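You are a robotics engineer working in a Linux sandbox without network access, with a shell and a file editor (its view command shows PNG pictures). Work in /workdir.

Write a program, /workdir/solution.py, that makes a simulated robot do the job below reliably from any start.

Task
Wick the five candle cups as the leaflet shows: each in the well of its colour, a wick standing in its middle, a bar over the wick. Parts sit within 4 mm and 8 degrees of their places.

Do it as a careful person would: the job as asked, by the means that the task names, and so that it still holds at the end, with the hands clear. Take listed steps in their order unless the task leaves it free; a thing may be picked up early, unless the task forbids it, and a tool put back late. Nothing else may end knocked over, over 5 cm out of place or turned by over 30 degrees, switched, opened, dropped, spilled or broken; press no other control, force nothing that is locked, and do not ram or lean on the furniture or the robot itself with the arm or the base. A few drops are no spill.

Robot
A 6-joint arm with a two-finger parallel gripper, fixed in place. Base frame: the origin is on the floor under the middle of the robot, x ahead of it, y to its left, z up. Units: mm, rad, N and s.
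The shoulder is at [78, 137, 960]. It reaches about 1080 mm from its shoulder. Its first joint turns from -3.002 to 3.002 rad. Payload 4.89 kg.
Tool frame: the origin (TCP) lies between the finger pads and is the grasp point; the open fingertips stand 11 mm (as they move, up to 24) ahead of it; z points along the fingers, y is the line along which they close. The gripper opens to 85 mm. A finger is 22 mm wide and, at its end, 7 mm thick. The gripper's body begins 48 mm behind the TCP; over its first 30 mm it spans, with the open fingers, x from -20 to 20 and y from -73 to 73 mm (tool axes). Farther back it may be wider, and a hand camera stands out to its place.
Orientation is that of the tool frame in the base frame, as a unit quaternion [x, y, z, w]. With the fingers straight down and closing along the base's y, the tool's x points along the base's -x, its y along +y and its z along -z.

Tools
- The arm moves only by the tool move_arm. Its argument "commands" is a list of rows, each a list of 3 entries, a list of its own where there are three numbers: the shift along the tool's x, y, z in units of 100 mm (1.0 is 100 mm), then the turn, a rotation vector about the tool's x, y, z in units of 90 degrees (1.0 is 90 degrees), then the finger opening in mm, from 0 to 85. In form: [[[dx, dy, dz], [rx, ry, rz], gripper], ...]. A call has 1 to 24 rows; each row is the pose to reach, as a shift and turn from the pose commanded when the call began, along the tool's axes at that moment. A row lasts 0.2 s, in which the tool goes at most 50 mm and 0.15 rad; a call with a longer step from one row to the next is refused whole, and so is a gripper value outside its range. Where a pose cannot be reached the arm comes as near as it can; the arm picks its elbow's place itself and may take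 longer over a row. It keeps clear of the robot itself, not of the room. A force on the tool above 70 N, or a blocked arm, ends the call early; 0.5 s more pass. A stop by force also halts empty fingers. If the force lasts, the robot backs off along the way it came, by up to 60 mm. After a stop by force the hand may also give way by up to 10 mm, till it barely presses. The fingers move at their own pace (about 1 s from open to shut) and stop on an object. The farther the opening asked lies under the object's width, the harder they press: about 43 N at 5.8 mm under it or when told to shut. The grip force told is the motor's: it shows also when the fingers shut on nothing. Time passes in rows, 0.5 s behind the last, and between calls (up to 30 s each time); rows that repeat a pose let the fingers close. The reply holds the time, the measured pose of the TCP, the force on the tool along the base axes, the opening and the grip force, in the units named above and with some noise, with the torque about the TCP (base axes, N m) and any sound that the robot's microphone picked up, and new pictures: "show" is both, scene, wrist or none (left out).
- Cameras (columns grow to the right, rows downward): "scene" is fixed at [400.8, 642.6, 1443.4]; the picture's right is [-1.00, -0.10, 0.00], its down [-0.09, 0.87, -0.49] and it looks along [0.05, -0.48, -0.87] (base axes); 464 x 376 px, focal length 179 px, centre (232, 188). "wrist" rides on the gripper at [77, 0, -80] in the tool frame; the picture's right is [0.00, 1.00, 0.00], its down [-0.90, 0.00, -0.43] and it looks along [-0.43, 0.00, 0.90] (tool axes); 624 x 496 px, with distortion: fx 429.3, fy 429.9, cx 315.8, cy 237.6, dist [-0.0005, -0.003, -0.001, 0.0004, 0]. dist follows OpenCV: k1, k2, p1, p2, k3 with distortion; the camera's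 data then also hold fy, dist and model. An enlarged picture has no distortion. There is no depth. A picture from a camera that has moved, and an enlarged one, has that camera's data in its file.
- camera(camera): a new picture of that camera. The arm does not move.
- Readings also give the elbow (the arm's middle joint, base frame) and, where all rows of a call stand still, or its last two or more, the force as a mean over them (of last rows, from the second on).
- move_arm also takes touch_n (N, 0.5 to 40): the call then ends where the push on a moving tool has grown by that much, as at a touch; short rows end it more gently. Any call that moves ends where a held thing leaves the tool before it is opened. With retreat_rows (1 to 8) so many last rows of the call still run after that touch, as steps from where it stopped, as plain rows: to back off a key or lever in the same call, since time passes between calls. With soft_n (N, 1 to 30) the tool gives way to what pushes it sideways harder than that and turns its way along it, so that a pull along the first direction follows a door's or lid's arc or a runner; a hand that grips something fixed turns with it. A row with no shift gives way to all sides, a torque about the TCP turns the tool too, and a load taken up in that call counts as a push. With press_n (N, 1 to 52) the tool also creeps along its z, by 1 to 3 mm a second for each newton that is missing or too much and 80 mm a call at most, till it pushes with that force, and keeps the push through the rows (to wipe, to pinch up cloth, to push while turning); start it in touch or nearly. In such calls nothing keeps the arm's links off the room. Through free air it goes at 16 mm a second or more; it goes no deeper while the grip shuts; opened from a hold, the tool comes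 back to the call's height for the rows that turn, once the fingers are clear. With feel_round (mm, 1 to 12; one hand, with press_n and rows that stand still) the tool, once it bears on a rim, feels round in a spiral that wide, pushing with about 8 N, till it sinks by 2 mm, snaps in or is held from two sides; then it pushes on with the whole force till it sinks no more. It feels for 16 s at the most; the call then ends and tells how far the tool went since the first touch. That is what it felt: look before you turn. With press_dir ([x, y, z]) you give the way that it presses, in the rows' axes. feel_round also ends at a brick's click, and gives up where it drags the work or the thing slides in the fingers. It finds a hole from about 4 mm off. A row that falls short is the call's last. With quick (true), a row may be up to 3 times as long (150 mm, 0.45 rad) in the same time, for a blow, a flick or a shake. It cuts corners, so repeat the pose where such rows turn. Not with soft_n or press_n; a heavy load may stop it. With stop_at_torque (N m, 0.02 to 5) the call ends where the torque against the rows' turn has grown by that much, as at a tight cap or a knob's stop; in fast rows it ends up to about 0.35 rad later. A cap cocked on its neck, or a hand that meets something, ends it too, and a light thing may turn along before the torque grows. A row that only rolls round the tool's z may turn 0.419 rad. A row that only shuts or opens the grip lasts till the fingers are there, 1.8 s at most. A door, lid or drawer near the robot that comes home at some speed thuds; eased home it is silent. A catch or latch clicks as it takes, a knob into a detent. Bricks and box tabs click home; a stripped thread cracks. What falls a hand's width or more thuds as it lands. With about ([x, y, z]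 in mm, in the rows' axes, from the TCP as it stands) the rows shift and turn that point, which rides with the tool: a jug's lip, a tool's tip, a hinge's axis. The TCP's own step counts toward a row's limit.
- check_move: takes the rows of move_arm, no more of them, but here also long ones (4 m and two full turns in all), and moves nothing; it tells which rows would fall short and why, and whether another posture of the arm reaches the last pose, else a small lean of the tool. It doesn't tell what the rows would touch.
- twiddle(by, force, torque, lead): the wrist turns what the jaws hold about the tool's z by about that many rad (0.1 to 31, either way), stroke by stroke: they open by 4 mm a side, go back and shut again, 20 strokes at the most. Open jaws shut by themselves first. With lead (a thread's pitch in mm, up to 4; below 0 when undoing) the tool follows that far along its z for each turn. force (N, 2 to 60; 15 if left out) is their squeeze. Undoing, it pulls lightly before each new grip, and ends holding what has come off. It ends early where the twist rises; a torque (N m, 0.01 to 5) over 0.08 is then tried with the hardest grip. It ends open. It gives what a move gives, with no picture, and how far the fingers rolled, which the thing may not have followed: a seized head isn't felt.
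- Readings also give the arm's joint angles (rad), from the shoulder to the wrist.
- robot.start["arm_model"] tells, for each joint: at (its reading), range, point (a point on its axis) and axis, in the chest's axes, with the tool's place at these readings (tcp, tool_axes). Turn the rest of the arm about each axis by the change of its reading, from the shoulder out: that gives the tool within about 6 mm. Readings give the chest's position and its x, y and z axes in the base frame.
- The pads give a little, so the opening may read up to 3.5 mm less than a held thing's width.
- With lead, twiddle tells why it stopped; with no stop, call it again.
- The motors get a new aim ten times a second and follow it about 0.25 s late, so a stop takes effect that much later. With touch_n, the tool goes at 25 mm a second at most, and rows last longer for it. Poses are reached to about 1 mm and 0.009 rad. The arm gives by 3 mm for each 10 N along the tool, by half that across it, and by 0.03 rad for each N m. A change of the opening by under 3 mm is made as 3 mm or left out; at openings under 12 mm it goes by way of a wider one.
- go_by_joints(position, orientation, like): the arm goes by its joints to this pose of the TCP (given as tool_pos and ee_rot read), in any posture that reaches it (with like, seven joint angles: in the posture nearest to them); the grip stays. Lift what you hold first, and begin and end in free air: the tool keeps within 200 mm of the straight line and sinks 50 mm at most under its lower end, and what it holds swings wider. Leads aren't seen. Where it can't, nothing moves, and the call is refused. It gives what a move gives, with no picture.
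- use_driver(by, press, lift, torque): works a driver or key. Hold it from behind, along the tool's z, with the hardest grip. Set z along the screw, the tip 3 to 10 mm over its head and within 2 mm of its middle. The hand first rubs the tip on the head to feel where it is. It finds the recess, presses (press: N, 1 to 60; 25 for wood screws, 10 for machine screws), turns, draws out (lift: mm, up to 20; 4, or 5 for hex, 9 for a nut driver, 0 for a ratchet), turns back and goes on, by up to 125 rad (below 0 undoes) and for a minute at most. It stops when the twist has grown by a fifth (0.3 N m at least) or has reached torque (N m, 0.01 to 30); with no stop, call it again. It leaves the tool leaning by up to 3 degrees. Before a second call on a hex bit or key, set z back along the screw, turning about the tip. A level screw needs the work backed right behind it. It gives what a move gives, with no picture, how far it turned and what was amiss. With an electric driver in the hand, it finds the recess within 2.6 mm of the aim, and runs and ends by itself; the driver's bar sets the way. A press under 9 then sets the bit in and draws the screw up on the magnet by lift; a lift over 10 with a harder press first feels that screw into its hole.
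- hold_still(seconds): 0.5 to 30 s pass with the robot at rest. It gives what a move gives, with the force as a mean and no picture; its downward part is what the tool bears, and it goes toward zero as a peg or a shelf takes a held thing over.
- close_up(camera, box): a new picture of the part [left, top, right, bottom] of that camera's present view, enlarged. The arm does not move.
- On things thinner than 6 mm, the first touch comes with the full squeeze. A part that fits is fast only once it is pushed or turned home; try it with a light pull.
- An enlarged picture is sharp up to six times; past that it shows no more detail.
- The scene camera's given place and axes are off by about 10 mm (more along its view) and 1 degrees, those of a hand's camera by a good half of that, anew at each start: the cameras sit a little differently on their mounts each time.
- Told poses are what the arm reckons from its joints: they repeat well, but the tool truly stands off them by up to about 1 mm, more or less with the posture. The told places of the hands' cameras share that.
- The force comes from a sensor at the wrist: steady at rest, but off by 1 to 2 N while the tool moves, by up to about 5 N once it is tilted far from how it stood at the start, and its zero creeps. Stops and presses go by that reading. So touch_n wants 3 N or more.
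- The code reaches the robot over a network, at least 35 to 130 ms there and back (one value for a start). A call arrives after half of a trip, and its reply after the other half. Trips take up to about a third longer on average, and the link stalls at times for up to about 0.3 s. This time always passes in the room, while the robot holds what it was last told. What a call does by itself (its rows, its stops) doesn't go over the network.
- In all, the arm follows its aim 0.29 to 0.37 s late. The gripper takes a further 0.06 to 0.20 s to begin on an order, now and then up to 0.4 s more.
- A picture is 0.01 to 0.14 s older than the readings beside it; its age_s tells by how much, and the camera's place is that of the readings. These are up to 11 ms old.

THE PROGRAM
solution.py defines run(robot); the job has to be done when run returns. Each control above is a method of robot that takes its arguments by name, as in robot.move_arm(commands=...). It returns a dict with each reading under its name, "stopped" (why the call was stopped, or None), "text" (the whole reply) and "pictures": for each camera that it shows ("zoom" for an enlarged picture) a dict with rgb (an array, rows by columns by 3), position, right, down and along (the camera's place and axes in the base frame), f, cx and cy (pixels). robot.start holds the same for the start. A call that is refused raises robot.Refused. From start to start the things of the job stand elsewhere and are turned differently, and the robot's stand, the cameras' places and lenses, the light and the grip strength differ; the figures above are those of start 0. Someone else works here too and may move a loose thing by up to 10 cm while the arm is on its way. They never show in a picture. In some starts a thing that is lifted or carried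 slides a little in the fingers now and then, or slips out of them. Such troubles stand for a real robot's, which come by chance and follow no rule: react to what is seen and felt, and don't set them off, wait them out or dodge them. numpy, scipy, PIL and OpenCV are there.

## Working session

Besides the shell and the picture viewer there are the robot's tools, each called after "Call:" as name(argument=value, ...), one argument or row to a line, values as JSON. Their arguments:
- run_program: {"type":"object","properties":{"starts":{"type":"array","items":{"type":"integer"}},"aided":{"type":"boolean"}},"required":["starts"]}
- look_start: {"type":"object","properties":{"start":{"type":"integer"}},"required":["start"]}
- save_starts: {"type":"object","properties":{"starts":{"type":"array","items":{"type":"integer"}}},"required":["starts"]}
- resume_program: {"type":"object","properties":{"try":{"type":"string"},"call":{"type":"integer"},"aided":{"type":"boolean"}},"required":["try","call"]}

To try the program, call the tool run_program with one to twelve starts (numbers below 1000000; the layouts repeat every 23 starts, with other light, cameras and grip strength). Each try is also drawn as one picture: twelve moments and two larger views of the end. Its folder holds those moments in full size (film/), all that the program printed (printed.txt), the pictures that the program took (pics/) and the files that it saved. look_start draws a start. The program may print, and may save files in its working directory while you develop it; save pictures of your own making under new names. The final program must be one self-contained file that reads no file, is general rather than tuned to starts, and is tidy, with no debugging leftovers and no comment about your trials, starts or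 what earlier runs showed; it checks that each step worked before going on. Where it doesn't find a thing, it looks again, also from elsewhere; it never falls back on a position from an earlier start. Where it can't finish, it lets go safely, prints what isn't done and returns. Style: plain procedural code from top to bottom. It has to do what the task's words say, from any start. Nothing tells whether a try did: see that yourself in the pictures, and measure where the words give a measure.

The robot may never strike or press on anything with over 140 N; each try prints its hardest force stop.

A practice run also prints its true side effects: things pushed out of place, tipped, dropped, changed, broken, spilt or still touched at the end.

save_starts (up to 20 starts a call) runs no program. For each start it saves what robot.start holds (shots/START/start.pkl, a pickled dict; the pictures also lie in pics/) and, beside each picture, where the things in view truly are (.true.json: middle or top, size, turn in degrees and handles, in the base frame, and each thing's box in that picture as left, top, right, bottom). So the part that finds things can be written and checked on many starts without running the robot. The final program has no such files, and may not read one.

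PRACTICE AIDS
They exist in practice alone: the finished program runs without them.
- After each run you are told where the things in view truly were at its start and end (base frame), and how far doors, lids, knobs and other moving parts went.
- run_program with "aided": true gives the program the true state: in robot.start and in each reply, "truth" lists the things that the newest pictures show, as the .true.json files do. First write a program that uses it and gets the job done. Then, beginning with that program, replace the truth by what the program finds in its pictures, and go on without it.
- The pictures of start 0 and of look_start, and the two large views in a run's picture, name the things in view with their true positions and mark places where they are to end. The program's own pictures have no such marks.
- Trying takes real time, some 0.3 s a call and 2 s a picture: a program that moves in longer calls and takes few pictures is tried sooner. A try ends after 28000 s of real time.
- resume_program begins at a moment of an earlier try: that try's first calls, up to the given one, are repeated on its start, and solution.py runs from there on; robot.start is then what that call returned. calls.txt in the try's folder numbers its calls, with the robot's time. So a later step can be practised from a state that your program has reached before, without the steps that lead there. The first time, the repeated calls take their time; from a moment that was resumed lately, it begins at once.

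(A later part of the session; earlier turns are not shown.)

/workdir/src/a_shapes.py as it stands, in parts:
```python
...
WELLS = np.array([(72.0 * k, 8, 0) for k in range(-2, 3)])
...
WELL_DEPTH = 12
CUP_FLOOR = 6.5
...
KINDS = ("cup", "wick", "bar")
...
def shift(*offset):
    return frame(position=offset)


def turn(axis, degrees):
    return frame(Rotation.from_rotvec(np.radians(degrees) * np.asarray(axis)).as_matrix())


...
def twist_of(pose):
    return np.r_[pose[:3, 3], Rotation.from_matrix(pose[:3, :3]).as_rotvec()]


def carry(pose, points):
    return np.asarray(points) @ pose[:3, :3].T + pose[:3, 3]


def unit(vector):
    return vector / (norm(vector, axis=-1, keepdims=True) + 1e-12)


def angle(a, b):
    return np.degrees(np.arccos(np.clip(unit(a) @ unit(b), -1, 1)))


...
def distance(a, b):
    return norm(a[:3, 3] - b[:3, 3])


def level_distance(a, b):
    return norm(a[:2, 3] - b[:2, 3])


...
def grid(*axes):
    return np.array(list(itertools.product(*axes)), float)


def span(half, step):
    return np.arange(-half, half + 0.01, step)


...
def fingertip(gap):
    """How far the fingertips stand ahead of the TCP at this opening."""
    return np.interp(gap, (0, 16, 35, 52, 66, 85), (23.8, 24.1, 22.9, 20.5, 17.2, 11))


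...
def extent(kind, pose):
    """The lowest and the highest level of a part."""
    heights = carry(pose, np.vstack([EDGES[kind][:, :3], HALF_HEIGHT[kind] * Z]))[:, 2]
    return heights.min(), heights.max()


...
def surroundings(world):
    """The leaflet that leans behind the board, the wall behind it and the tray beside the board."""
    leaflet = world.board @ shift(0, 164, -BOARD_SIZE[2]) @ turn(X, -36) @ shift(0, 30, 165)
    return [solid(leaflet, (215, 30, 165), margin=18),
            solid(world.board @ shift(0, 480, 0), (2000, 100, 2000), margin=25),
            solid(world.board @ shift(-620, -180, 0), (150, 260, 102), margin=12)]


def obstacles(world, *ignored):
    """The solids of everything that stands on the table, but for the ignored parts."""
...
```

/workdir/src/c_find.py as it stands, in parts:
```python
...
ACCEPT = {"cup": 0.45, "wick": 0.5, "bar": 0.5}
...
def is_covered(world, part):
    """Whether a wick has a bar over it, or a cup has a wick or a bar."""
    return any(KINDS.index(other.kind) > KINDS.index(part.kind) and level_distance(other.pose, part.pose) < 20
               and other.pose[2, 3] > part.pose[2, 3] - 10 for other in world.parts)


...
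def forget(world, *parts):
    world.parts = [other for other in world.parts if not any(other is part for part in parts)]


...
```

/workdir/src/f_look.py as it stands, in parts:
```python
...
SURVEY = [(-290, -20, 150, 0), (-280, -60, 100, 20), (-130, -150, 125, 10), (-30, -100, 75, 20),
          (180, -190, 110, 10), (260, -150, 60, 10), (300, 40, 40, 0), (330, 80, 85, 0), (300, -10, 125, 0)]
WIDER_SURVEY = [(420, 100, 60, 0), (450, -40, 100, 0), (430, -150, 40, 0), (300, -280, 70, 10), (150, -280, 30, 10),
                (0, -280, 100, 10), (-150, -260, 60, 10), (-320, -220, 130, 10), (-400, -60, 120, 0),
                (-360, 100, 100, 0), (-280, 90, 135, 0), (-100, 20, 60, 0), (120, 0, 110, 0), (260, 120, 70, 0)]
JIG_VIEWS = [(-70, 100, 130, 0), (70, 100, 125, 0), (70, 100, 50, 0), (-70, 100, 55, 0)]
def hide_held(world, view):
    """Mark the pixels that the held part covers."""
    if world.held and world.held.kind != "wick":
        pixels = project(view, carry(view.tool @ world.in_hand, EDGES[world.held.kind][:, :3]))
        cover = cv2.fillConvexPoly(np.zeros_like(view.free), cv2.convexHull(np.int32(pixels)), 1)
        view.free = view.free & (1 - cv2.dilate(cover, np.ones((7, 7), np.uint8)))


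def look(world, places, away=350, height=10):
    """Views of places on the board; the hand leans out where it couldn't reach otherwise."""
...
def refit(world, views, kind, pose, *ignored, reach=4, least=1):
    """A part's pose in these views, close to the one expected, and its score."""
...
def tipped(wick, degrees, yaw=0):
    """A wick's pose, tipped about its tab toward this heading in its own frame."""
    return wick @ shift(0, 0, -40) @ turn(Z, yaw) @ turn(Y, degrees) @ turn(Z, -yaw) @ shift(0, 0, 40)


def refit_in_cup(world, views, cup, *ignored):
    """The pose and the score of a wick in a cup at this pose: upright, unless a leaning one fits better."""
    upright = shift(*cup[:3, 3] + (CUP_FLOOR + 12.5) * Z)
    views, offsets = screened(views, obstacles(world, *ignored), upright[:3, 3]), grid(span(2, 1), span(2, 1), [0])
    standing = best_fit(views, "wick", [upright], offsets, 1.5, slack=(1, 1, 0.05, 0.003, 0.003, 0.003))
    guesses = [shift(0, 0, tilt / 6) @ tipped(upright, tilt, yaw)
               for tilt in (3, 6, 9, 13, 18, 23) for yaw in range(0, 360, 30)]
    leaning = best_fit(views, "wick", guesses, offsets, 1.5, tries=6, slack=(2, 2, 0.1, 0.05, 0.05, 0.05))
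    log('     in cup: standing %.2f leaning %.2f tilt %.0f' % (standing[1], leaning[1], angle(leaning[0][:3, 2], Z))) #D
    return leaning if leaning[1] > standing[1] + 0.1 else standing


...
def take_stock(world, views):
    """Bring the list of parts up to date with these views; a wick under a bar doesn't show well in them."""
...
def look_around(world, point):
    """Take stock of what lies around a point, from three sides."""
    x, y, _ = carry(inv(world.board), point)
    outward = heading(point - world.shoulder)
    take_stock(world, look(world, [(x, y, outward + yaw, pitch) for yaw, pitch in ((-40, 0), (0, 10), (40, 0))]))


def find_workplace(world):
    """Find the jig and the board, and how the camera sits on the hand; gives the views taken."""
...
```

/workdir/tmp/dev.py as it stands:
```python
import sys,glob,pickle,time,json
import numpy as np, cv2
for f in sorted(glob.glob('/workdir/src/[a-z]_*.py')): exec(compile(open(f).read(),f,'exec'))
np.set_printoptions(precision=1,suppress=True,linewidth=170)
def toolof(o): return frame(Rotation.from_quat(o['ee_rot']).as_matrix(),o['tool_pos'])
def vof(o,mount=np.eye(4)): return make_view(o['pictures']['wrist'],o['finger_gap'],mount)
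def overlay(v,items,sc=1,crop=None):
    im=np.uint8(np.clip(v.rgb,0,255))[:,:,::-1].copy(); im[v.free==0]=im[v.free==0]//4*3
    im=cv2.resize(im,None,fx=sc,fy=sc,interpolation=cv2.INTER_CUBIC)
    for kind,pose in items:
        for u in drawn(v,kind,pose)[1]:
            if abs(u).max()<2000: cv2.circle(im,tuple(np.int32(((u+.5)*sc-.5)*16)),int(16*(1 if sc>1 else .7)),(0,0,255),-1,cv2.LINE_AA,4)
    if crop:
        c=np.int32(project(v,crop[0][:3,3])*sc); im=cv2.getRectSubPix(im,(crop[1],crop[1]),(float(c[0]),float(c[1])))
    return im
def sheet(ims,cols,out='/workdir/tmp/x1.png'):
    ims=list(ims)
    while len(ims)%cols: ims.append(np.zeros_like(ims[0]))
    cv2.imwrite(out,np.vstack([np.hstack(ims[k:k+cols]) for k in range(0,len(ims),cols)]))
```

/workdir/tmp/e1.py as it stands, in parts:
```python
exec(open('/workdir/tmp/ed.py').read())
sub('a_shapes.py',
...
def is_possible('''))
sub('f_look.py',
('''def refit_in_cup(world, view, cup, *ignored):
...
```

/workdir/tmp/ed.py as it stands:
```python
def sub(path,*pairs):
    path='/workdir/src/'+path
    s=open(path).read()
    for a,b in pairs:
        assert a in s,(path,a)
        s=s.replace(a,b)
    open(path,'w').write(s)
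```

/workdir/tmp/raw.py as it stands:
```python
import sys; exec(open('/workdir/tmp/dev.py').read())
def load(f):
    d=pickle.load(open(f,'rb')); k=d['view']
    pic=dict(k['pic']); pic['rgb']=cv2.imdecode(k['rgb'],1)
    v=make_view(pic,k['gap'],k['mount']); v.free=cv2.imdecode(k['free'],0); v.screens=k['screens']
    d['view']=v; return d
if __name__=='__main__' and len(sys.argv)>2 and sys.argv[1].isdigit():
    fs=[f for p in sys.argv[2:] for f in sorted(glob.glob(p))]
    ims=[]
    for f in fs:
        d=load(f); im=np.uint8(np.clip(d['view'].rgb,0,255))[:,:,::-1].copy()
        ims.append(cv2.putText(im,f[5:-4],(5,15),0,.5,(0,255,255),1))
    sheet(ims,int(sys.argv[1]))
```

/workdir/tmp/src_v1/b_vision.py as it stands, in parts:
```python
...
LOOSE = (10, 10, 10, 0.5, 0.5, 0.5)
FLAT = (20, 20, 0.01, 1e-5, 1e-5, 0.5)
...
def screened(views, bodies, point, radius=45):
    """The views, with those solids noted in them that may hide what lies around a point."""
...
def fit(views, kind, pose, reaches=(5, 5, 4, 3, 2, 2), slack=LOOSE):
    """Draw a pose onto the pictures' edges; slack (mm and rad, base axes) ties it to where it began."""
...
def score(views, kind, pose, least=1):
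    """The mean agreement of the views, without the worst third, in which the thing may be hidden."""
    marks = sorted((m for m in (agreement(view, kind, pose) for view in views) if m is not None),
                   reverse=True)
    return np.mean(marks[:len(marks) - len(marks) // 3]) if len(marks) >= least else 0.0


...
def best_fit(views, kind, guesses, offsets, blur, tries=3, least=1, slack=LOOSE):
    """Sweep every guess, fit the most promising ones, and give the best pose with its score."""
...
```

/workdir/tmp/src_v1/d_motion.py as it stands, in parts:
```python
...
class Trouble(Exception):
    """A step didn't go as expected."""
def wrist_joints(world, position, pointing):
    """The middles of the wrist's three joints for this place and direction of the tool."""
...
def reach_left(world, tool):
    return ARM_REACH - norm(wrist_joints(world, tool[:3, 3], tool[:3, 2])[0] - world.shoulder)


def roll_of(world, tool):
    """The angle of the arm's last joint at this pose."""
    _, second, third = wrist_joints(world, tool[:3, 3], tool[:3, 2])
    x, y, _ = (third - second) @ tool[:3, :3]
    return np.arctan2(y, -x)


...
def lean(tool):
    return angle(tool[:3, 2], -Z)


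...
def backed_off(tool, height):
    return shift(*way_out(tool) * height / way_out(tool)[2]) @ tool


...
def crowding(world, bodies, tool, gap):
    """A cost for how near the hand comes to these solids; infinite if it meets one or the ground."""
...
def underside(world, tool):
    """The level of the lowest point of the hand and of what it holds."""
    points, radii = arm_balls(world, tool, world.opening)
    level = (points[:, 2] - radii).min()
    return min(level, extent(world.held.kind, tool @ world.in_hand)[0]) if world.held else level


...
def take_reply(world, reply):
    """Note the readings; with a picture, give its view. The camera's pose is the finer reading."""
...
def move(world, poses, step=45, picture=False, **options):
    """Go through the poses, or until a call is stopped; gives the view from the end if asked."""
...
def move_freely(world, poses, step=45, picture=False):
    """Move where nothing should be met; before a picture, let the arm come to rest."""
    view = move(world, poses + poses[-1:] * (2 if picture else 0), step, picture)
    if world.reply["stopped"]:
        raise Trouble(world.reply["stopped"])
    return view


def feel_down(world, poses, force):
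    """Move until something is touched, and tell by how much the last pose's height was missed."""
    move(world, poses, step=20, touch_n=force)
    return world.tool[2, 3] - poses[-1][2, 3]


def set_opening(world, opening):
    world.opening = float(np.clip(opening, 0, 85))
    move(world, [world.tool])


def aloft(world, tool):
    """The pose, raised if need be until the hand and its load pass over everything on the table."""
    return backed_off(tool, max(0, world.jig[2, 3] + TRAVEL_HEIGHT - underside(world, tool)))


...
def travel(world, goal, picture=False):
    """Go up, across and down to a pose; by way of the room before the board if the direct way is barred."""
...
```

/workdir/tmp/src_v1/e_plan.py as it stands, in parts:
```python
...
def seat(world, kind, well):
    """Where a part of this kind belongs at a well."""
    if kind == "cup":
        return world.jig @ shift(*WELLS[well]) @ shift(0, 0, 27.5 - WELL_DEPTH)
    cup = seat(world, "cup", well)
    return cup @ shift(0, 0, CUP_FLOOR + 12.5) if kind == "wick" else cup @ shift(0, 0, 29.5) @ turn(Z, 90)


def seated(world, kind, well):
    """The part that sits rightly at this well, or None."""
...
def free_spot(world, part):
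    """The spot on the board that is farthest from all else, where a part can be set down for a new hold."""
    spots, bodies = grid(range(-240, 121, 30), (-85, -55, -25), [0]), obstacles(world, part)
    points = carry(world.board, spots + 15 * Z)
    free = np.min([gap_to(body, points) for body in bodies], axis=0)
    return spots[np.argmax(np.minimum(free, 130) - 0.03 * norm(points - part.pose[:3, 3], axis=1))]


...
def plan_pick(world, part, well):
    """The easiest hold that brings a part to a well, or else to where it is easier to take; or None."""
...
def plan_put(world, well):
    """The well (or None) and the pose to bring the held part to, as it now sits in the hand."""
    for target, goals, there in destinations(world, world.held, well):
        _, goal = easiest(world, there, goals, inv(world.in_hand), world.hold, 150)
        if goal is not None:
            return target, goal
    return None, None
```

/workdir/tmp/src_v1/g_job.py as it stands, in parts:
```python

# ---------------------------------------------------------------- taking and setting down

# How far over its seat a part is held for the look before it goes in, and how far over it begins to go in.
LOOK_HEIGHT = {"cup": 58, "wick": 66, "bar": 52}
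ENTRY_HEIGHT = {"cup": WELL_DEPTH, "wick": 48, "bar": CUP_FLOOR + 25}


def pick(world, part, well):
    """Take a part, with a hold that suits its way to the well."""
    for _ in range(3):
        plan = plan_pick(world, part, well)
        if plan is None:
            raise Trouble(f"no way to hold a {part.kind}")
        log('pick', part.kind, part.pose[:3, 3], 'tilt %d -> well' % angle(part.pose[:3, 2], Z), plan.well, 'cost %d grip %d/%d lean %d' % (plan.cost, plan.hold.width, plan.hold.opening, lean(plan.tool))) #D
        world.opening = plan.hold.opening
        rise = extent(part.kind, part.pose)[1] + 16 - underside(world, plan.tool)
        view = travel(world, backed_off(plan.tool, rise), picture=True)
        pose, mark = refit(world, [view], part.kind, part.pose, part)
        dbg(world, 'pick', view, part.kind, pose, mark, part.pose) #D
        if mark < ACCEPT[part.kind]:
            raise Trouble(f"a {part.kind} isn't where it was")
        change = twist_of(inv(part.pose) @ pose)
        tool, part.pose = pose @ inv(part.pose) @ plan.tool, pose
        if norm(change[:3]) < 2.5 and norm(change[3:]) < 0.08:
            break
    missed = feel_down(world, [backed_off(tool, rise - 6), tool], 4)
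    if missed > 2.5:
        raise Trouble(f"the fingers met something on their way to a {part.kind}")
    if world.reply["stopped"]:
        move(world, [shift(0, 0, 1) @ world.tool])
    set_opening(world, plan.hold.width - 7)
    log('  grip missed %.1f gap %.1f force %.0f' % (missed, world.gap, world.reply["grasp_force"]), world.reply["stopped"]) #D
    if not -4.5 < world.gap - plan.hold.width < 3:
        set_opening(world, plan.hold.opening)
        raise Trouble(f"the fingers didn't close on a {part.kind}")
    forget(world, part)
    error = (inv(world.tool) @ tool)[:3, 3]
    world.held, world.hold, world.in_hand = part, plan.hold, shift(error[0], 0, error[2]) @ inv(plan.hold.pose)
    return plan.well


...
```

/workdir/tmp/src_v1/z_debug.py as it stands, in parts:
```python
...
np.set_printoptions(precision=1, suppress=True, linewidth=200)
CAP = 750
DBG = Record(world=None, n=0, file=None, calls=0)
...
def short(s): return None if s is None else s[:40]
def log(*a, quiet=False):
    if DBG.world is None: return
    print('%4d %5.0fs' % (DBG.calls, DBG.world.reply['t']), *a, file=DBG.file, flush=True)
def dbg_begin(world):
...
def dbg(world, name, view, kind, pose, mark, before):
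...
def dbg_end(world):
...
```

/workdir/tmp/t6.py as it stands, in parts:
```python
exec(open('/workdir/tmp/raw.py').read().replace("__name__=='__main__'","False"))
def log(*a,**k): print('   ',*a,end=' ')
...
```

```bash
cd /workdir; cat > tmp/e2.py <<'E'
exec(open('/workdir/tmp/ed.py').read())
sub('f_look.py',
('''               for tilt in (3, 6, 9, 13, 18, 23) for yaw in range(0, 360, 30)]''','''               for tilt in (3, 6, 9) for yaw in range(0, 360, 30)]'''))
s=open('/workdir/src/g_job.py').read()
head='''
# ---------------------------------------------------------------- taking and setting down

# How far over its seat a part is held for the look before it goes in, and how far over it begins to go in.
LOOK_HEIGHT = {"cup": 58, "wick": 66, "bar": 52}
ENTRY_HEIGHT = {"cup": WELL_DEPTH, "wick": 48, "bar": CUP_FLOOR + 25}


def holds(world, width):
    """Whether the fingers' opening tells of something this wide between them."""
    return max(width - 4.5, 1.5) < world.gap < width + 3


def aside(world, tool, way):
    """The pose, shifted level along the fingers' closing line: toward the robot, or below 0 away from it."""
    side = unit(tool[:3, 1] * (1, 1, 0))
    return shift(*side * way * np.copysign(1, side @ (world.shoulder - tool[:3, 3]))) @ tool


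def pick(world, part, well):
    """Take a part, with a hold that suits its way to the well; gives the well, or None if none does."""
    for _ in range(3):
        plan = plan_pick(world, part, well)
        if plan is None:
            raise Trouble(f"no way to hold a {part.kind}")
        log('pick', part.kind, part.pose[:3, 3], 'tilt %d -> well' % angle(part.pose[:3, 2], Z), well, plan.well, 'cost %d grip %d/%d lean %d' % (plan.cost, plan.hold.width, plan.hold.opening, lean(plan.tool))) #D
        world.opening = plan.hold.opening
        rise = extent(part.kind, part.pose)[1] + 16 - underside(world, plan.tool)
        if part.kind == "bar" and part.pose[2, 3] > world.jig[2, 3] + 30:
            rise += 25
        view = travel(world, backed_off(plan.tool, rise), picture=True)
        pose, mark = refit(world, [view], part.kind, part.pose, part)
        dbg(world, 'pick', view, part.kind, pose, mark, part.pose) #D
        if mark < ACCEPT[part.kind]:
            raise Trouble(f"a {part.kind} isn't where it was")
        change = twist_of(inv(part.pose) @ pose)
        tool, part.pose = pose @ inv(part.pose) @ plan.tool, pose
        if norm(change[:3]) < 2.5 and norm(change[3:]) < 0.1:
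            break
    missed = feel_down(world, [backed_off(tool, rise - 6), tool], 4)
    if missed > 2.5:
        raise Trouble(f"the fingers met something on their way to a {part.kind}")
    if world.reply["stopped"]:
        move(world, [shift(0, 0, 1) @ world.tool])
    set_opening(world, plan.hold.width - 7)
    log('  grip missed %.1f gap %.1f force %.0f' % (missed, world.gap, world.reply["grasp_force"]), world.reply["stopped"]) #D
    if not holds(world, plan.hold.width):
        set_opening(world, plan.hold.opening)
        raise Trouble(f"the fingers didn't close on a {part.kind}")
    forget(world, part)
    error = (inv(world.tool) @ tool)[:3, 3]
    world.held, world.hold, world.in_hand = part, plan.hold, shift(error[0], 0, error[2]) @ inv(plan.hold.pose)
    return plan.well


def find_held(world, view):
    """The held part's pose in the tool's frame, or None; it may have slid or swung between the pads."""
    kind, expected = world.held.kind, view.tool @ world.in_hand
    pivot, axes = view.tool @ shift(0, 0, fingertip(world.gap) - 7), view.tool[:3, :3].T
    pose = fit([view], kind, expected, slack=(1, 1, 0.3, 0.02, 0.02, 0.02) if kind == "wick" else LOOSE)
    mark = score([view], kind, pose) if kind == "wick" and distance(pose, expected) < 1.5 else 0
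    for pitches, reach, enough, lead in (((0,), 4, 1, 0.04), (span(48, 6), 14, 0.6, 0.12)):
        if mark < enough:
            guesses = [pivot @ turn(Y, pitch) @ inv(pivot) @ expected for pitch in pitches]
            found = best_fit([view], kind, guesses, grid(span(reach, 1), [0], span(reach, 1)) @ axes, 2,
                             slack=(2, 2, 2, 0.05, 0.05, 0.05))
            if found[1] > mark + lead:
                pose, mark = found
    dbg(world, 'hold', view, kind, pose, mark, expected) #D
    return inv(view.tool) @ pose if mark > 0.42 else None


def measure_entry(world, view, well):
    """Where the held part has to go in at a well, and where it has to end: two level shifts from its seat."""
    kind = world.held.kind
    hide_held(world, view)
    place = seat(world, kind, well)
    if kind == "cup":
        views = screened([view], obstacles(world)[1:], place[:3, 3], 200)
        jig, mark = best_fit(views, "jig", [world.jig], grid(span(4, 1), span(4, 1), [0]), 1.5, slack=FLAT)
        entry = end = carry(jig, WELLS[well])
        dbg(world, 'jig', views[0], 'jig', jig, mark, world.jig) #D
    else:
        views = screened([view], obstacles(world, seated(world, "cup", well)), place[:3, 3])
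        cup, mark = best_fit(views, "cup", [seat(world, "cup", well)], grid(span(4, 1), span(4, 1), [0]), 1.5,
                             slack=FLAT)
        dbg(world, 'target', views[0], 'cup', cup, mark, seat(world, "cup", well)) #D
        entry = end = cup[:3, 3]
    if kind == "bar":
        wick, wick_mark = refit_in_cup(world, [view], cup, seated(world, "wick", well))
        dbg(world, 'target', view, 'wick', wick, wick_mark, seated(world, "wick", well).pose) #D
        entry, mark = carry(wick, 40 * Z), min(mark, wick_mark)
    if mark < 0.35:
        raise Trouble(f"the place for the {kind} isn't as it was")
    return [shift(*(point - place[:3, 3])[:2], 0) for point in (entry, end)]


def let_go(world):
    world.held = None
    set_opening(world, world.hold.opening)


def insert(world, view, well, goal):
    """Lower the held part into its seat, and tell whether it got there.

    A wick comes down tipped and a little short, and then slides until the tab's low edge meets the wall
    of the recess in the cup's floor.
    """
    kind, hand = world.held.kind, inv(world.in_hand)
    entry, end = [offset @ goal @ shift(-1.7 if kind == "wick" else 0, 0, 0) @ hand
                  for offset in measure_entry(world, view, well)]
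    above, near = [shift(0, 0, height) @ entry for height in (LOOK_HEIGHT[kind] - 4, ENTRY_HEIGHT[kind] + 10)]
    move_freely(world, [above, above, near], step=25)
    path = [shift(0, 0, ENTRY_HEIGHT[kind] - 8) @ entry, shift(0, 0, -3) @ end]
    missed = feel_down(world, path, 8 if kind == "cup" else 3) - 3
    log('  put missed %.1f' % missed, 'off', (world.tool[:3, 3] - path[-1][:3, 3])[:2], 'force', world.reply['force'], short(world.reply["stopped"])) #D
    if missed > (5 if kind == "wick" else 2.5):
        move_freely(world, [shift(0, 0, LOOK_HEIGHT[kind] - missed) @ world.tool], step=20)
        return False
    if kind == "wick":
        home = shift(*3.7 * goal[:2, 0], missed) @ end
        move(world, [home, home], step=1.5, touch_n=4)
        log('  slid off', (world.tool[:3, 3] - home[:3, 3]), 'force', world.reply['force'], short(world.reply["stopped"])) #D
    return True


def check_seat(world, part, well):
    """Rise and tell whether the part sits rightly, from one side and if in doubt from the other too.

    A bar has to have its wick through it; a wick that doesn't show there is no longer counted on.
    """
    above, views = backed_off(aloft(world, world.tool), 12), []
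    path, wick = [backed_off(world.tool, 8), above, above], seated(world, "wick", well)
    for way in (35, -35):
        views.append(move_freely(world, path + [aside(world, above, way)], step=30, picture=True))
        path, place, threaded = [], seat(world, part.kind, well), True
        if part.kind == "wick":
            part.pose, mark = refit_in_cup(world, views, seat(world, "cup", well), part)
        else:
            part.pose, mark = refit(world, views, part.kind, place, part)
        dbg(world, 'left', views[-1], part.kind, part.pose, mark, place) #D
        if part.kind == "bar":
            threaded = max(refit_in_cup(world, [view], seat(world, "cup", well), wick)[1] for view in views) > 0.5
        if threaded and mark > ACCEPT[part.kind] and seated(world, part.kind, well):
            return True
    if not threaded:
        forget(world, wick)
    return False


def put(world, well):
    """Set the held part into its seat at a well, or else onto the board, and see how it came to rest."""
    part, kind = world.held, world.held.kind
    for attempt in range(8):
        target, goal = plan_put(world, well if attempt < 5 else None)
        if goal is None:
            raise Trouble(f"no way to set down the {kind}")
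        if kind == "wick" and target is not None:
            goal = tipped(goal, 8)
        hover = shift(0, 0, 40 if target is None else LOOK_HEIGHT[kind]) @ goal @ inv(world.in_hand)
        view = travel(world, aside(world, hover, 32 if kind == "bar" and target is not None else 0), picture=True)
        if not holds(world, world.hold.width):
            raise Trouble(f"the {kind} has slipped out")
        thought, seen = world.in_hand, find_held(world, view)
        if seen is not None:
            world.in_hand, change = seen, twist_of(inv(thought) @ seen)
            if (norm(change[:3]) > 3.5 or norm(change[3:]) > 0.09) and attempt < 7:
                continue
        if target is None:
            feel_down(world, [shift(0, 0, -12) @ goal @ inv(world.in_hand)], 3)
            break
        if seen is None:
            well = None
        elif insert(world, view, target, goal):
            break
    part.pose = world.tool @ world.in_hand
    let_go(world)
    world.parts.append(part)
    if target is None or not check_seat(world, part, target):
        part.failures += 1
        move_freely(world, [backed_off(world.tool, 8)], step=30)
        look_around(world, part.pose[:3, 3])


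# ---------------------------------------------------------------- the job

def open_wells(world, kind):
    """The wells that are ready for a part of this kind and don't have it yet, the farthest first."""
    before = KINDS[:KINDS.index(kind)]
    wells = [well for well in range(len(WELLS))
             if not seated(world, kind, well) and all(seated(world, other, well) for other in before)]
    return sorted(wells, key=lambda well: carry(inv(world.board) @ world.jig, WELLS[well])[0])


def strays(world, kind, well):
    """The parts at a well that are in the way of one of this kind, the uppermost kind first."""
    return [part for other in KINDS[KINDS.index(kind):][::-1] for part in world.parts
            if part.kind == other and level_distance(part.pose, seat(world, "cup", well)) < 34]


def next_move(world, kind):
    """The part to take next and its well (None: out of the way), or None if there is nothing to be done.

    Parts that gave no trouble go first; among them the high-lying ones, which may rest on others.
    """
    done, moves = [seated(world, kind, well) for well in range(len(WELLS))], []
    loose = [part for part in world.parts if part.kind == kind and not any(part is other for other in done)]
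    for rank, well in enumerate(open_wells(world, kind)):
        suited = [part for part in loose if kind != "cup" or part.colour == well]
        for part in strays(world, kind, well)[:1] or suited:
            cost = part.failures + is_covered(world, part), rank, distance(part.pose, world.jig) - 10 * part.pose[2, 3]
            moves.append((cost, part, well if any(part is other for other in suited) else None))
    moves = [move for move in moves if move[1].failures < MOST_FAILURES]
    return min(moves, key=lambda move: move[0])[1:] if moves else None


def recover(world, place):
    """After a trouble: back off, and look at what lies around the place."""
    if world.held and (not holds(world, world.hold.width) or "left the tool" in (world.reply["stopped"] or "")):
        let_go(world)
    move(world, [aloft(world, world.tool)], step=25)
    look_around(world, place)


def carry_out(world, part, well):
    """Take a part and bring it to a well or out of the way; after a trouble, look and go on."""
    for attempt in range(5):
        try:
            if not world.held:
                well = pick(world, part, well)
            ready = attempt < 3 and well in open_wells(world, part.kind) and not strays(world, part.kind, well)
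            put(world, well if ready else None)
        except Trouble as trouble:
            print(f"Looking again: {trouble}")
            log('TROUBLE', world.tool[:3, 3], trouble) #D
            part.failures += 1
            recover(world, world.tool[:3, 3] if world.held or world.reply["stopped"] else part.pose[:3, 3])
        if not world.held:
            return
    raise Trouble(f"the {part.kind} can't be set down")


def undone(world):
    return [(kind, well) for kind in KINDS for well in range(len(WELLS)) if not seated(world, kind, well)]


def do_step(world, kind):
    """Give every well that is ready for it a part of this kind, and check the result."""
    searches = iter((SURVEY + JIG_VIEWS, WIDER_SURVEY, SURVEY + JIG_VIEWS))
    for _ in range(25):
        if not open_wells(world, kind):
            break
        chosen = next_move(world, kind)
        if chosen:
            carry_out(world, *chosen)
            continue
        places = next(searches, None)
        if places is None:
            break
        take_stock(world, look(world, places))
    take_stock(world, look(world, JIG_VIEWS, away=290, height=70))


def do_job(world):
    """Do the steps in their order; go back to an earlier one if its result doesn't hold."""
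    rounds = dict.fromkeys(KINDS, 0)
    while True:
        due = [kind for kind in KINDS if open_wells(world, kind) and rounds[kind] < 3]
        if not due:
            return
        rounds[due[0]] += 1
        do_step(world, due[0])


def withdraw(world):
    """Set down what is still held, and raise the open hand clear of everything."""
    if world.held:
        spot = carry(world.board, free_spot(world, world.held))
        over = aloft(world, shift(*(spot - (world.tool @ world.in_hand)[:3, 3])[:2], 0) @ world.tool)
        move(world, [aloft(world, world.tool), over])
        feel_down(world, [shift(0, 0, spot[2] - underside(world, world.tool)) @ world.tool], 3)
        let_go(world)
    move(world, [backed_off(aloft(world, world.tool), 40)], step=25)


def run(robot):
    start = robot.start
    world = Record(robot=robot, offset=np.zeros(3), mount=np.eye(4), opening=85, parts=[], held=None,
                   shoulder=np.add(start["chest position"], start["arm_model"]["point"][0]))
    take_reply(world, start)
    dbg_begin(world) #D
    views = find_workplace(world)
    if views is None:
        print("Not done: the jig wasn't found.")
        return
    take_stock(world, views)
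    try:
        do_job(world)
    except (Trouble, robot.Refused) as trouble:
        print(f"Stopped: {trouble}")
    withdraw(world)
    for kind, well in undone(world):
        print(f"Not done: the {kind} at well {well + 1}.")
    dbg_end(world) #D
'''
head=head.replace('''"bar": CUP_FLOOR + 25}
''','''"bar": CUP_FLOOR + 25}
MOST_FAILURES = 7
''')
open('/workdir/src/g_job.py','w').write(head)
E
python tmp/e2.py; python tmp/build.py; sed -i 's/^CAP = 750/CAP = 900/' src/z_debug.py; python tmp/build.py; python tmp/lst.py 2>/dev/null | cut -c1-200 | head -40
```

```text
1609 lines
1609 lines
0 tool [555.8, 68.8, 1065.2] sh [ 60.   0. 960.] cam [ 400.8  642.6 1443.4] 178.7 (376, 464, 3) w 429.3 (496, 624, 3)
    candle c {(52.0, 52.0, 55.0)} 72,578,776/-108 94,417,773/-155/t15 210,570,776/0 318,415,772/144/t14 449,454,776/-80
    centring {(66.0, 16.0, 12.0)} 654,581,763/0 755,570,763/0 639,709,755/5 764,715,753/-106/t5 655,670,763/0
    pouring  {(370.0, 96.0, 26.0)} 405,684,762/0
    tabbed w {(20.0, 20.0, 80.0)} 645,457,789/0 604,503,789/-145 675,512,789/0
1 tool [194.9, 407.9, 994.8] sh [ 60.   0. 960.] cam [ 221.5  503.4 1442. ] 214.8 (376, 464, 3) w 429.3 (496, 624, 3)
    candle c {(52.0, 52.0, 55.0)} 221,555,776/161 -10,526,776/90 22,636,776/47 -64,644,776/-156 331,521,776/52
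    centring {(66.0, 16.0, 12.0)} 536,611,763/28 675,626,763/24 636,753,755/-7 635,686,763/176/t14 563,757,755/71
    pouring  {(370.0, 96.0, 26.0)} 301,719,762/-179
    tabbed w {(20.0, 20.0, 80.0)} 439,431,780/-19 545,507,789/0 605,507,789/0 515,562,789/0 575,562,789/0
2 tool [76.6, 590.4, 1015.8] sh [ 60.   0. 960.] cam [ 395.   503.2 1281.8] 155.5 (376, 464, 3) w 429.3 (496, 624, 3)
    candle c {(52.0, 52.0, 55.0)} -128,659,776/52 249,527,776/41 39,614,776/-146 18,503,776/-31 -164,554,776/-72
    centring {(66.0, 16.0, 12.0)} 458,610,763/0 558,611,763/0 458,660,763/0 540,742,755/-21 469,761,752/-112/t6
    pouring  {(370.0, 96.0, 26.0)} 208,723,762/0
    tabbed w {(20.0, 20.0, 80.0)} 421,442,780/-171 438,499,789/64 509,497,789/0 419,552,789/0 479,552,789/0
3 tool [439.1, 283.7, 1034.7] sh [ 60.   0. 960.] cam [ 219.9  646.4 1442.1] 181.0 (376, 464, 3) w 429.3 (496, 624, 3)
    candle c {(52.0, 52.0, 55.0)} -23,447,776/81 -61,572,776/-63 -169,564,776/39 -137,476,776/-119 173,475,776/165
    centring {(66.0, 16.0, 12.0)} 428,585,761/48/t13 555,570,763/0 490,735,752/-145/t11 555,608,763/-165 455,670,763/0
    pouring  {(370.0, 96.0, 26.0)} 205,684,762/0
    tabbed w {(20.0, 20.0, 80.0)} 445,457,789/0 533,456,789/147 415,512,789/0 475,512,789/0
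4 tool [263.1, 586.3, 1003.5] sh [ 60.   0. 960.] cam [ 392.3 -487.4 1452.6] 178.8 (376, 464, 3) w 429.3 (496, 624, 3)
    candle c {(52.0, 52.0, 55.0)} -80,467,776/3 -192,429,776/125 218,445,776/172 -180,606,776/-104 -9,563,776/129
    centring {(66.0, 16.0, 12.0)} 436,560,763/0 536,560,763/0 436,610,763/0 573,673,755/100 498,713,755/-147
    pouring  {(370.0, 96.0, 26.0)} 186,674,762/0
    tabbed w {(20.0, 20.0, 80.0)} 345,433,789/-43 426,447,789/0 486,447,789/0 396,502,789/0 456,502,789/0
5 tool [539.2, 204.3, 1049.6] sh [ 60.  -0. 960.] cam [  54.6  643.3 1282.8] 155.5 (376, 464, 3) w 429.3 (496, 624, 3)
    candle c {(52.0, 52.0, 55.0)} -47,563,776/-170 -179,518,776/143 8,441,776/106 -160,423,774/-165/t20 158,490,776/77
    centring {(66.0, 16.0, 12.0)} 455,570,763/0 555,570,763/0 455,620,763/0 624,636,752/-33/t7 487,681,761/153/t10
    pouring  {(370.0, 96.0, 26.0)} 205,684,762/0
    tabbed w {(20.0, 20.0, 80.0)} 445,457,789/0 505,457,789/0
6 tool [337.8, 471.9, 1061.5] sh [ 60.   0. 960.] cam [  51.3  504.2 1281.2] 155.5 (376, 464, 3) w 429.3 (496, 624, 3)
    candle c {(52.0, 52.0, 55.0)} -107,520,776/86 109,418,773/152/t15 245,469,776/173 -177,522,776/1 126,550,776/120
    centring {(66.0, 16.0, 12.0)} 455,570,763/0 555,570,763/0 455,620,763/0 616,663,755/-59 495,689,757/-53/t90
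    pouring  {(370.0, 96.0, 26.0)} 205,684,762/0
    tabbed w {(20.0, 20.0, 80.0)} 335,337,780/-160 445,457,789/0 505,457,789/0 415,512,789/0 475,512,789/0
   ODD {'name': 'blue t-shirt', 'centre': [-222.0, 360.0, 777.0], 'corners': [[-132.0, 408.0, 748.0], [-205.0, 464.0, 794.0], [-327.0, 359.0, 770.0], [-232.0, 239.0, 749.0]], 'top_z': 851.0, 'own_corn
   ODD {'name': 'blue t-shirt', 'centre': [-222.0, 360.0, 777.0], 'corners': [[-132.0, 408.0, 748.0], [-205.0, 464.0, 794.0], [-327.0, 359.0, 770.0], [-232.0, 239.0, 749.0]], 'top_z': 851.0, 'own_corn
7 tool [16.3, 630.9, 1030.0] sh [ 60.   0. 960.] cam [  47.4 -485.4 1454. ] 187.6 (376, 464, 3) w 429.3 (496, 624, 3)
    candle b {(860.0, 300.0, 21.0)} 355,585,750/0
    candle c {(52.0, 52.0, 55.0)} 46,613,776/3 280,480,776/-27 214,582,776/95 33,463,776/-60 134,444,776/98
```

```bash
cd /workdir; cat > tmp/t7.py <<'E'
exec(open('/workdir/tmp/raw.py').read().replace("__name__=='__main__'","False"))
w=Record(**pickle.load(open('runs/010_start14/s0239.pkl','rb')))
print(w.held.kind, w.well); print(np.round(w.in_hand,2)); 
t,goal=plan_put(w,w.well); goal=tipped(goal,8); tool=shift(0,0,66)@goal@inv(w.in_hand)
np.set_printoptions(precision=2)
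print(t); print(tool); print('lean',lean(tool),'roll',roll_of(w,tool),'reach',reach_left(w,tool), wrist_joints(w,tool[:3,3],tool[:3,2]))
print(w.board[:3,3], w.jig[:3,3], crowding(w,surroundings(w),tool,3))
E
python tmp/t7.py; ls runs/010_start14/film runs/010_start14/pics | head -30; sed -n '234,247p' runs/010_start14/calls.txt
```

```text
wick 3
[[-0.9 -0.   0.4  0.6]
 [-0.   1.   0.  -0.2]
 [-0.4  0.  -0.9 59.7]
 [ 0.   0.   0.   1. ]]
3
[[  0.15  -0.99   0.08 172.4 ]
 [ -0.85  -0.17  -0.5  727.05]
 [  0.5    0.01  -0.86 925.84]
 [  0.     0.     0.     1.  ]]
lean 30.21812375977527 roll -0.3910590603024109 reach 29.036048804327265 (array([ 259.46,  727.04, 1181.93]), array([ 130.7 ,  762.31, 1181.93]), array([ 154.02,  847.45, 1134.95]))
[105.85 584.89 749.44] [106.23 683.46 774.45] 0
runs/010_start14/film:
00_0s.png
01_29s.png
02_83s.png
03_106s.png
04_141s.png
05_181s.png
06_240s.png
07_303s.png
08_386s.png
09_481s.png
10_605s.png
11_752s.png

runs/010_start14/pics:
000_scene.json
000_scene.png
000_wrist.json
000_wrist.png
001_wrist.json
001_wrist.png
002_wrist.json
002_wrist.png
004_wrist.json
004_wrist.png
005_wrist.json
005_wrist.png
007_wrist.json
007_wrist.png
008_wrist.json
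234 644.8 s move_arm
235 647.2 s move_arm
236 648.1 s move_arm
237 652.3 s move_arm
238 654.7 s move_arm
239 657.3 s move_arm
240 672.8 s move_arm
241 673.8 s move_arm
242 677.9 s move_arm
243 680.3 s move_arm
244 682.9 s move_arm
245 694.8 s move_arm
246 695.8 s move_arm
247 700.1 s move_arm
```

View /workdir/runs/010_start14/film.png

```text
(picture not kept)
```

```bash
cd /workdir; python - <<'E'
import cv2,numpy as np
a=[cv2.imread(f'runs/010_start14/film/{n}.png') for n in ('00_0s','10_605s','11_752s')]
print(a[0].shape)
cv2.imwrite('tmp/x1.png',np.hstack([cv2.resize(x,None,fx=1.4,fy=1.4,interpolation=cv2.INTER_CUBIC) for x in a]))
E
cat runs/010_start14/pics/000_scene.json | tr -d ' \n' | cut -c1-400; echo; tail -5 runs/010_start14/printed.txt | cut -c1-400
```

```text
(400, 640, 3)
{"position":[394.9,497.4,1282.7],"right":[-0.4476,0.8942,0.0],"down":[0.8281,0.4145,-0.3774],"along":[-0.3374,-0.1689,-0.9261],"f":155.5,"cx":232.0,"cy":188.0,"age_s":0.021}

                             ~~~~~~~~~~~~~~~~~~~~^^^^^^^^^^^^^^^^^^^^^^^^^^^^^^^^^^^^^^
  File "solution.py", line 1504, in g
    if world.reply['t'] > CAP: log('CAP'); raise SystemError('cap')
                                           ^^^^^^^^^^^^^^^^^^^^^^^^
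SystemError: cap
```

View /workdir/tmp/x1.png

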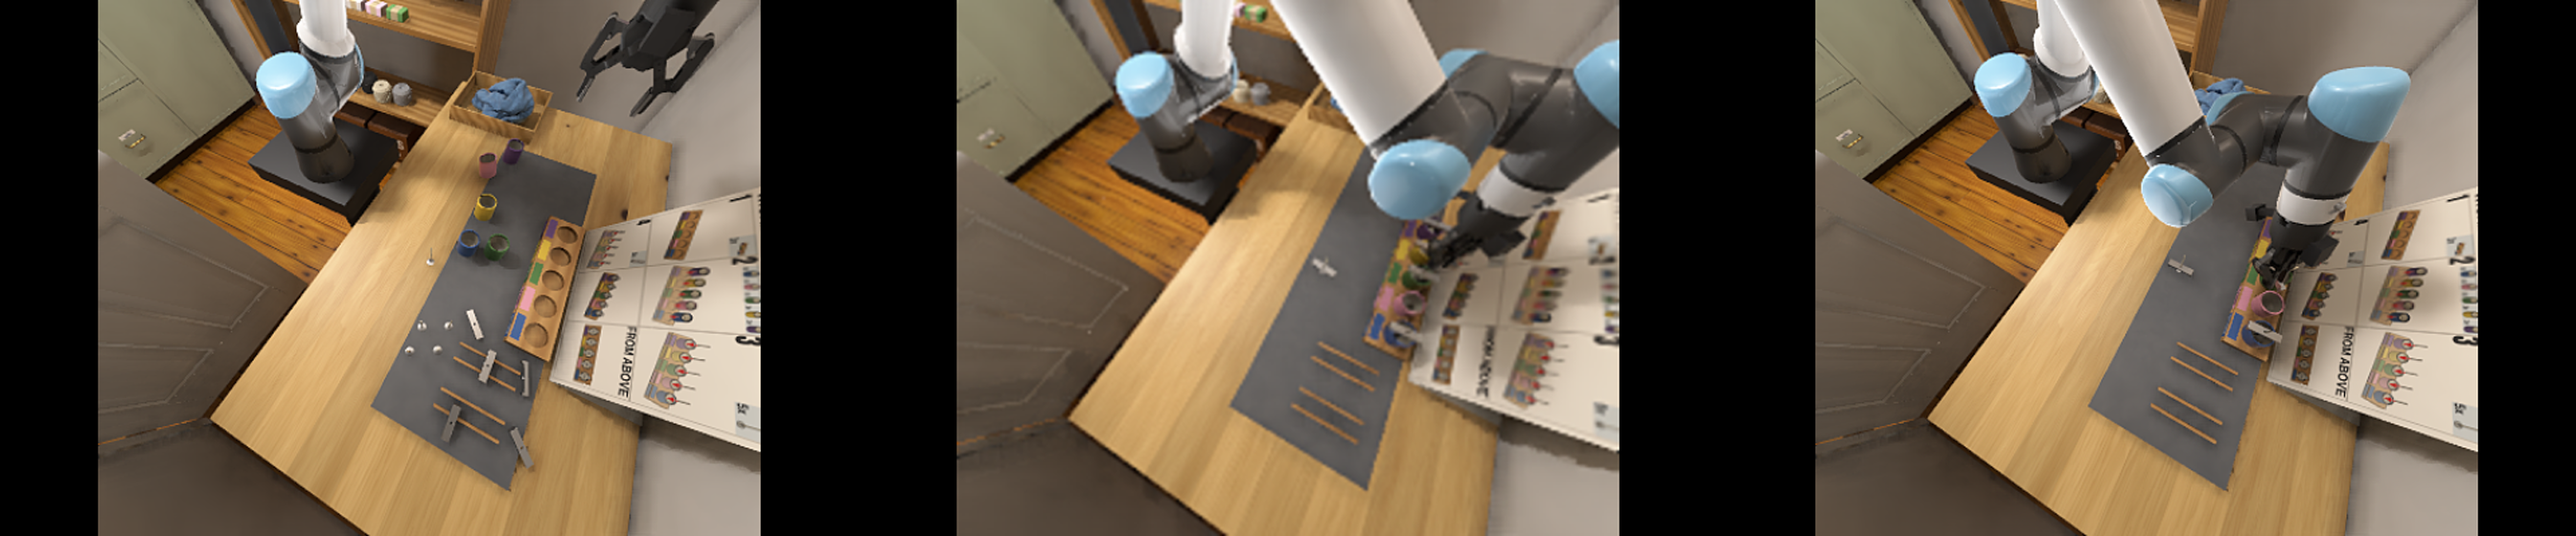

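```bash
cd /workdir; cat > tmp/t8.py <<'E'
exec(open('/workdir/tmp/dev.py').read())
ims=[]
for s in (14,2,0,6,20,4):
    st=pickle.load(open(f'shots/{s}/start.pkl','rb')); p=st['pictures']['scene']
    T=json.load(open(glob.glob(f'shots/{s}/pics/*scene*.true.json')[0])) if glob.glob(f'shots/{s}/pics/*scene*.true.json') else json.load(open(glob.glob(f'shots/{s}/*scene*.true.json')[0]))
    T=T if isinstance(T,list) else T.get('things',T)
    jig=[t for t in T if t['name']=='pouring jig'][0]['centre']; 
    lf=[t for t in T if 'leaflet' in t['name']]
    print(s,jig,[ (t['name'],t['centre'],t.get('corners'),t.get('top_z')) for t in lf], sorted({t['name'] for t in T}))
    im=cv2.resize(p['rgb'][:,:,::-1],None,fx=1.6,fy=1.6,interpolation=cv2.INTER_CUBIC)
    R=np.c_[p['right'],p['down'],p['along']]
    def pr(P):
        r=(np.array(P)-p['position'])@R; return (r[:2]/r[2]*p['f']+(p['cx'],p['cy'])+.5)*1.6-.5 if r[2]>30 else None
    by=jig[1]-100
    for dy,c in ((380,(0,0,255)),(330,(0,255,0))):
        for x in range(-500,900,25):
            u=pr((x,by+dy,740))
            if u is not None and abs(u).max()<3000: cv2.circle(im,tuple(np.int32(u)),2,c,-1)
    ims.append(im)
sheet(ims,3)
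E
python tmp/t8.py
```

```text
14 [105.0, 684.0, 762.0] [] ['candle cup', 'centring bar', 'pouring jig', 'tabbed wick']
2 [208.0, 723.0, 762.0] [] ['candle cup', 'centring bar', 'pouring jig', 'tabbed wick']
0 [405.0, 684.0, 762.0] [] ['candle cup', 'centring bar', 'pouring jig', 'tabbed wick']
6 [205.0, 684.0, 762.0] [] ['candle cup', 'centring bar', 'pouring jig', 'tabbed wick']
20 [405.0, 684.0, 762.0] [] ['candle cup', 'centring bar', 'pouring jig', 'tabbed wick']
4 [186.0, 674.0, 762.0] [] ['candle cup', 'centring bar', 'pouring jig', 'tabbed wick']
```

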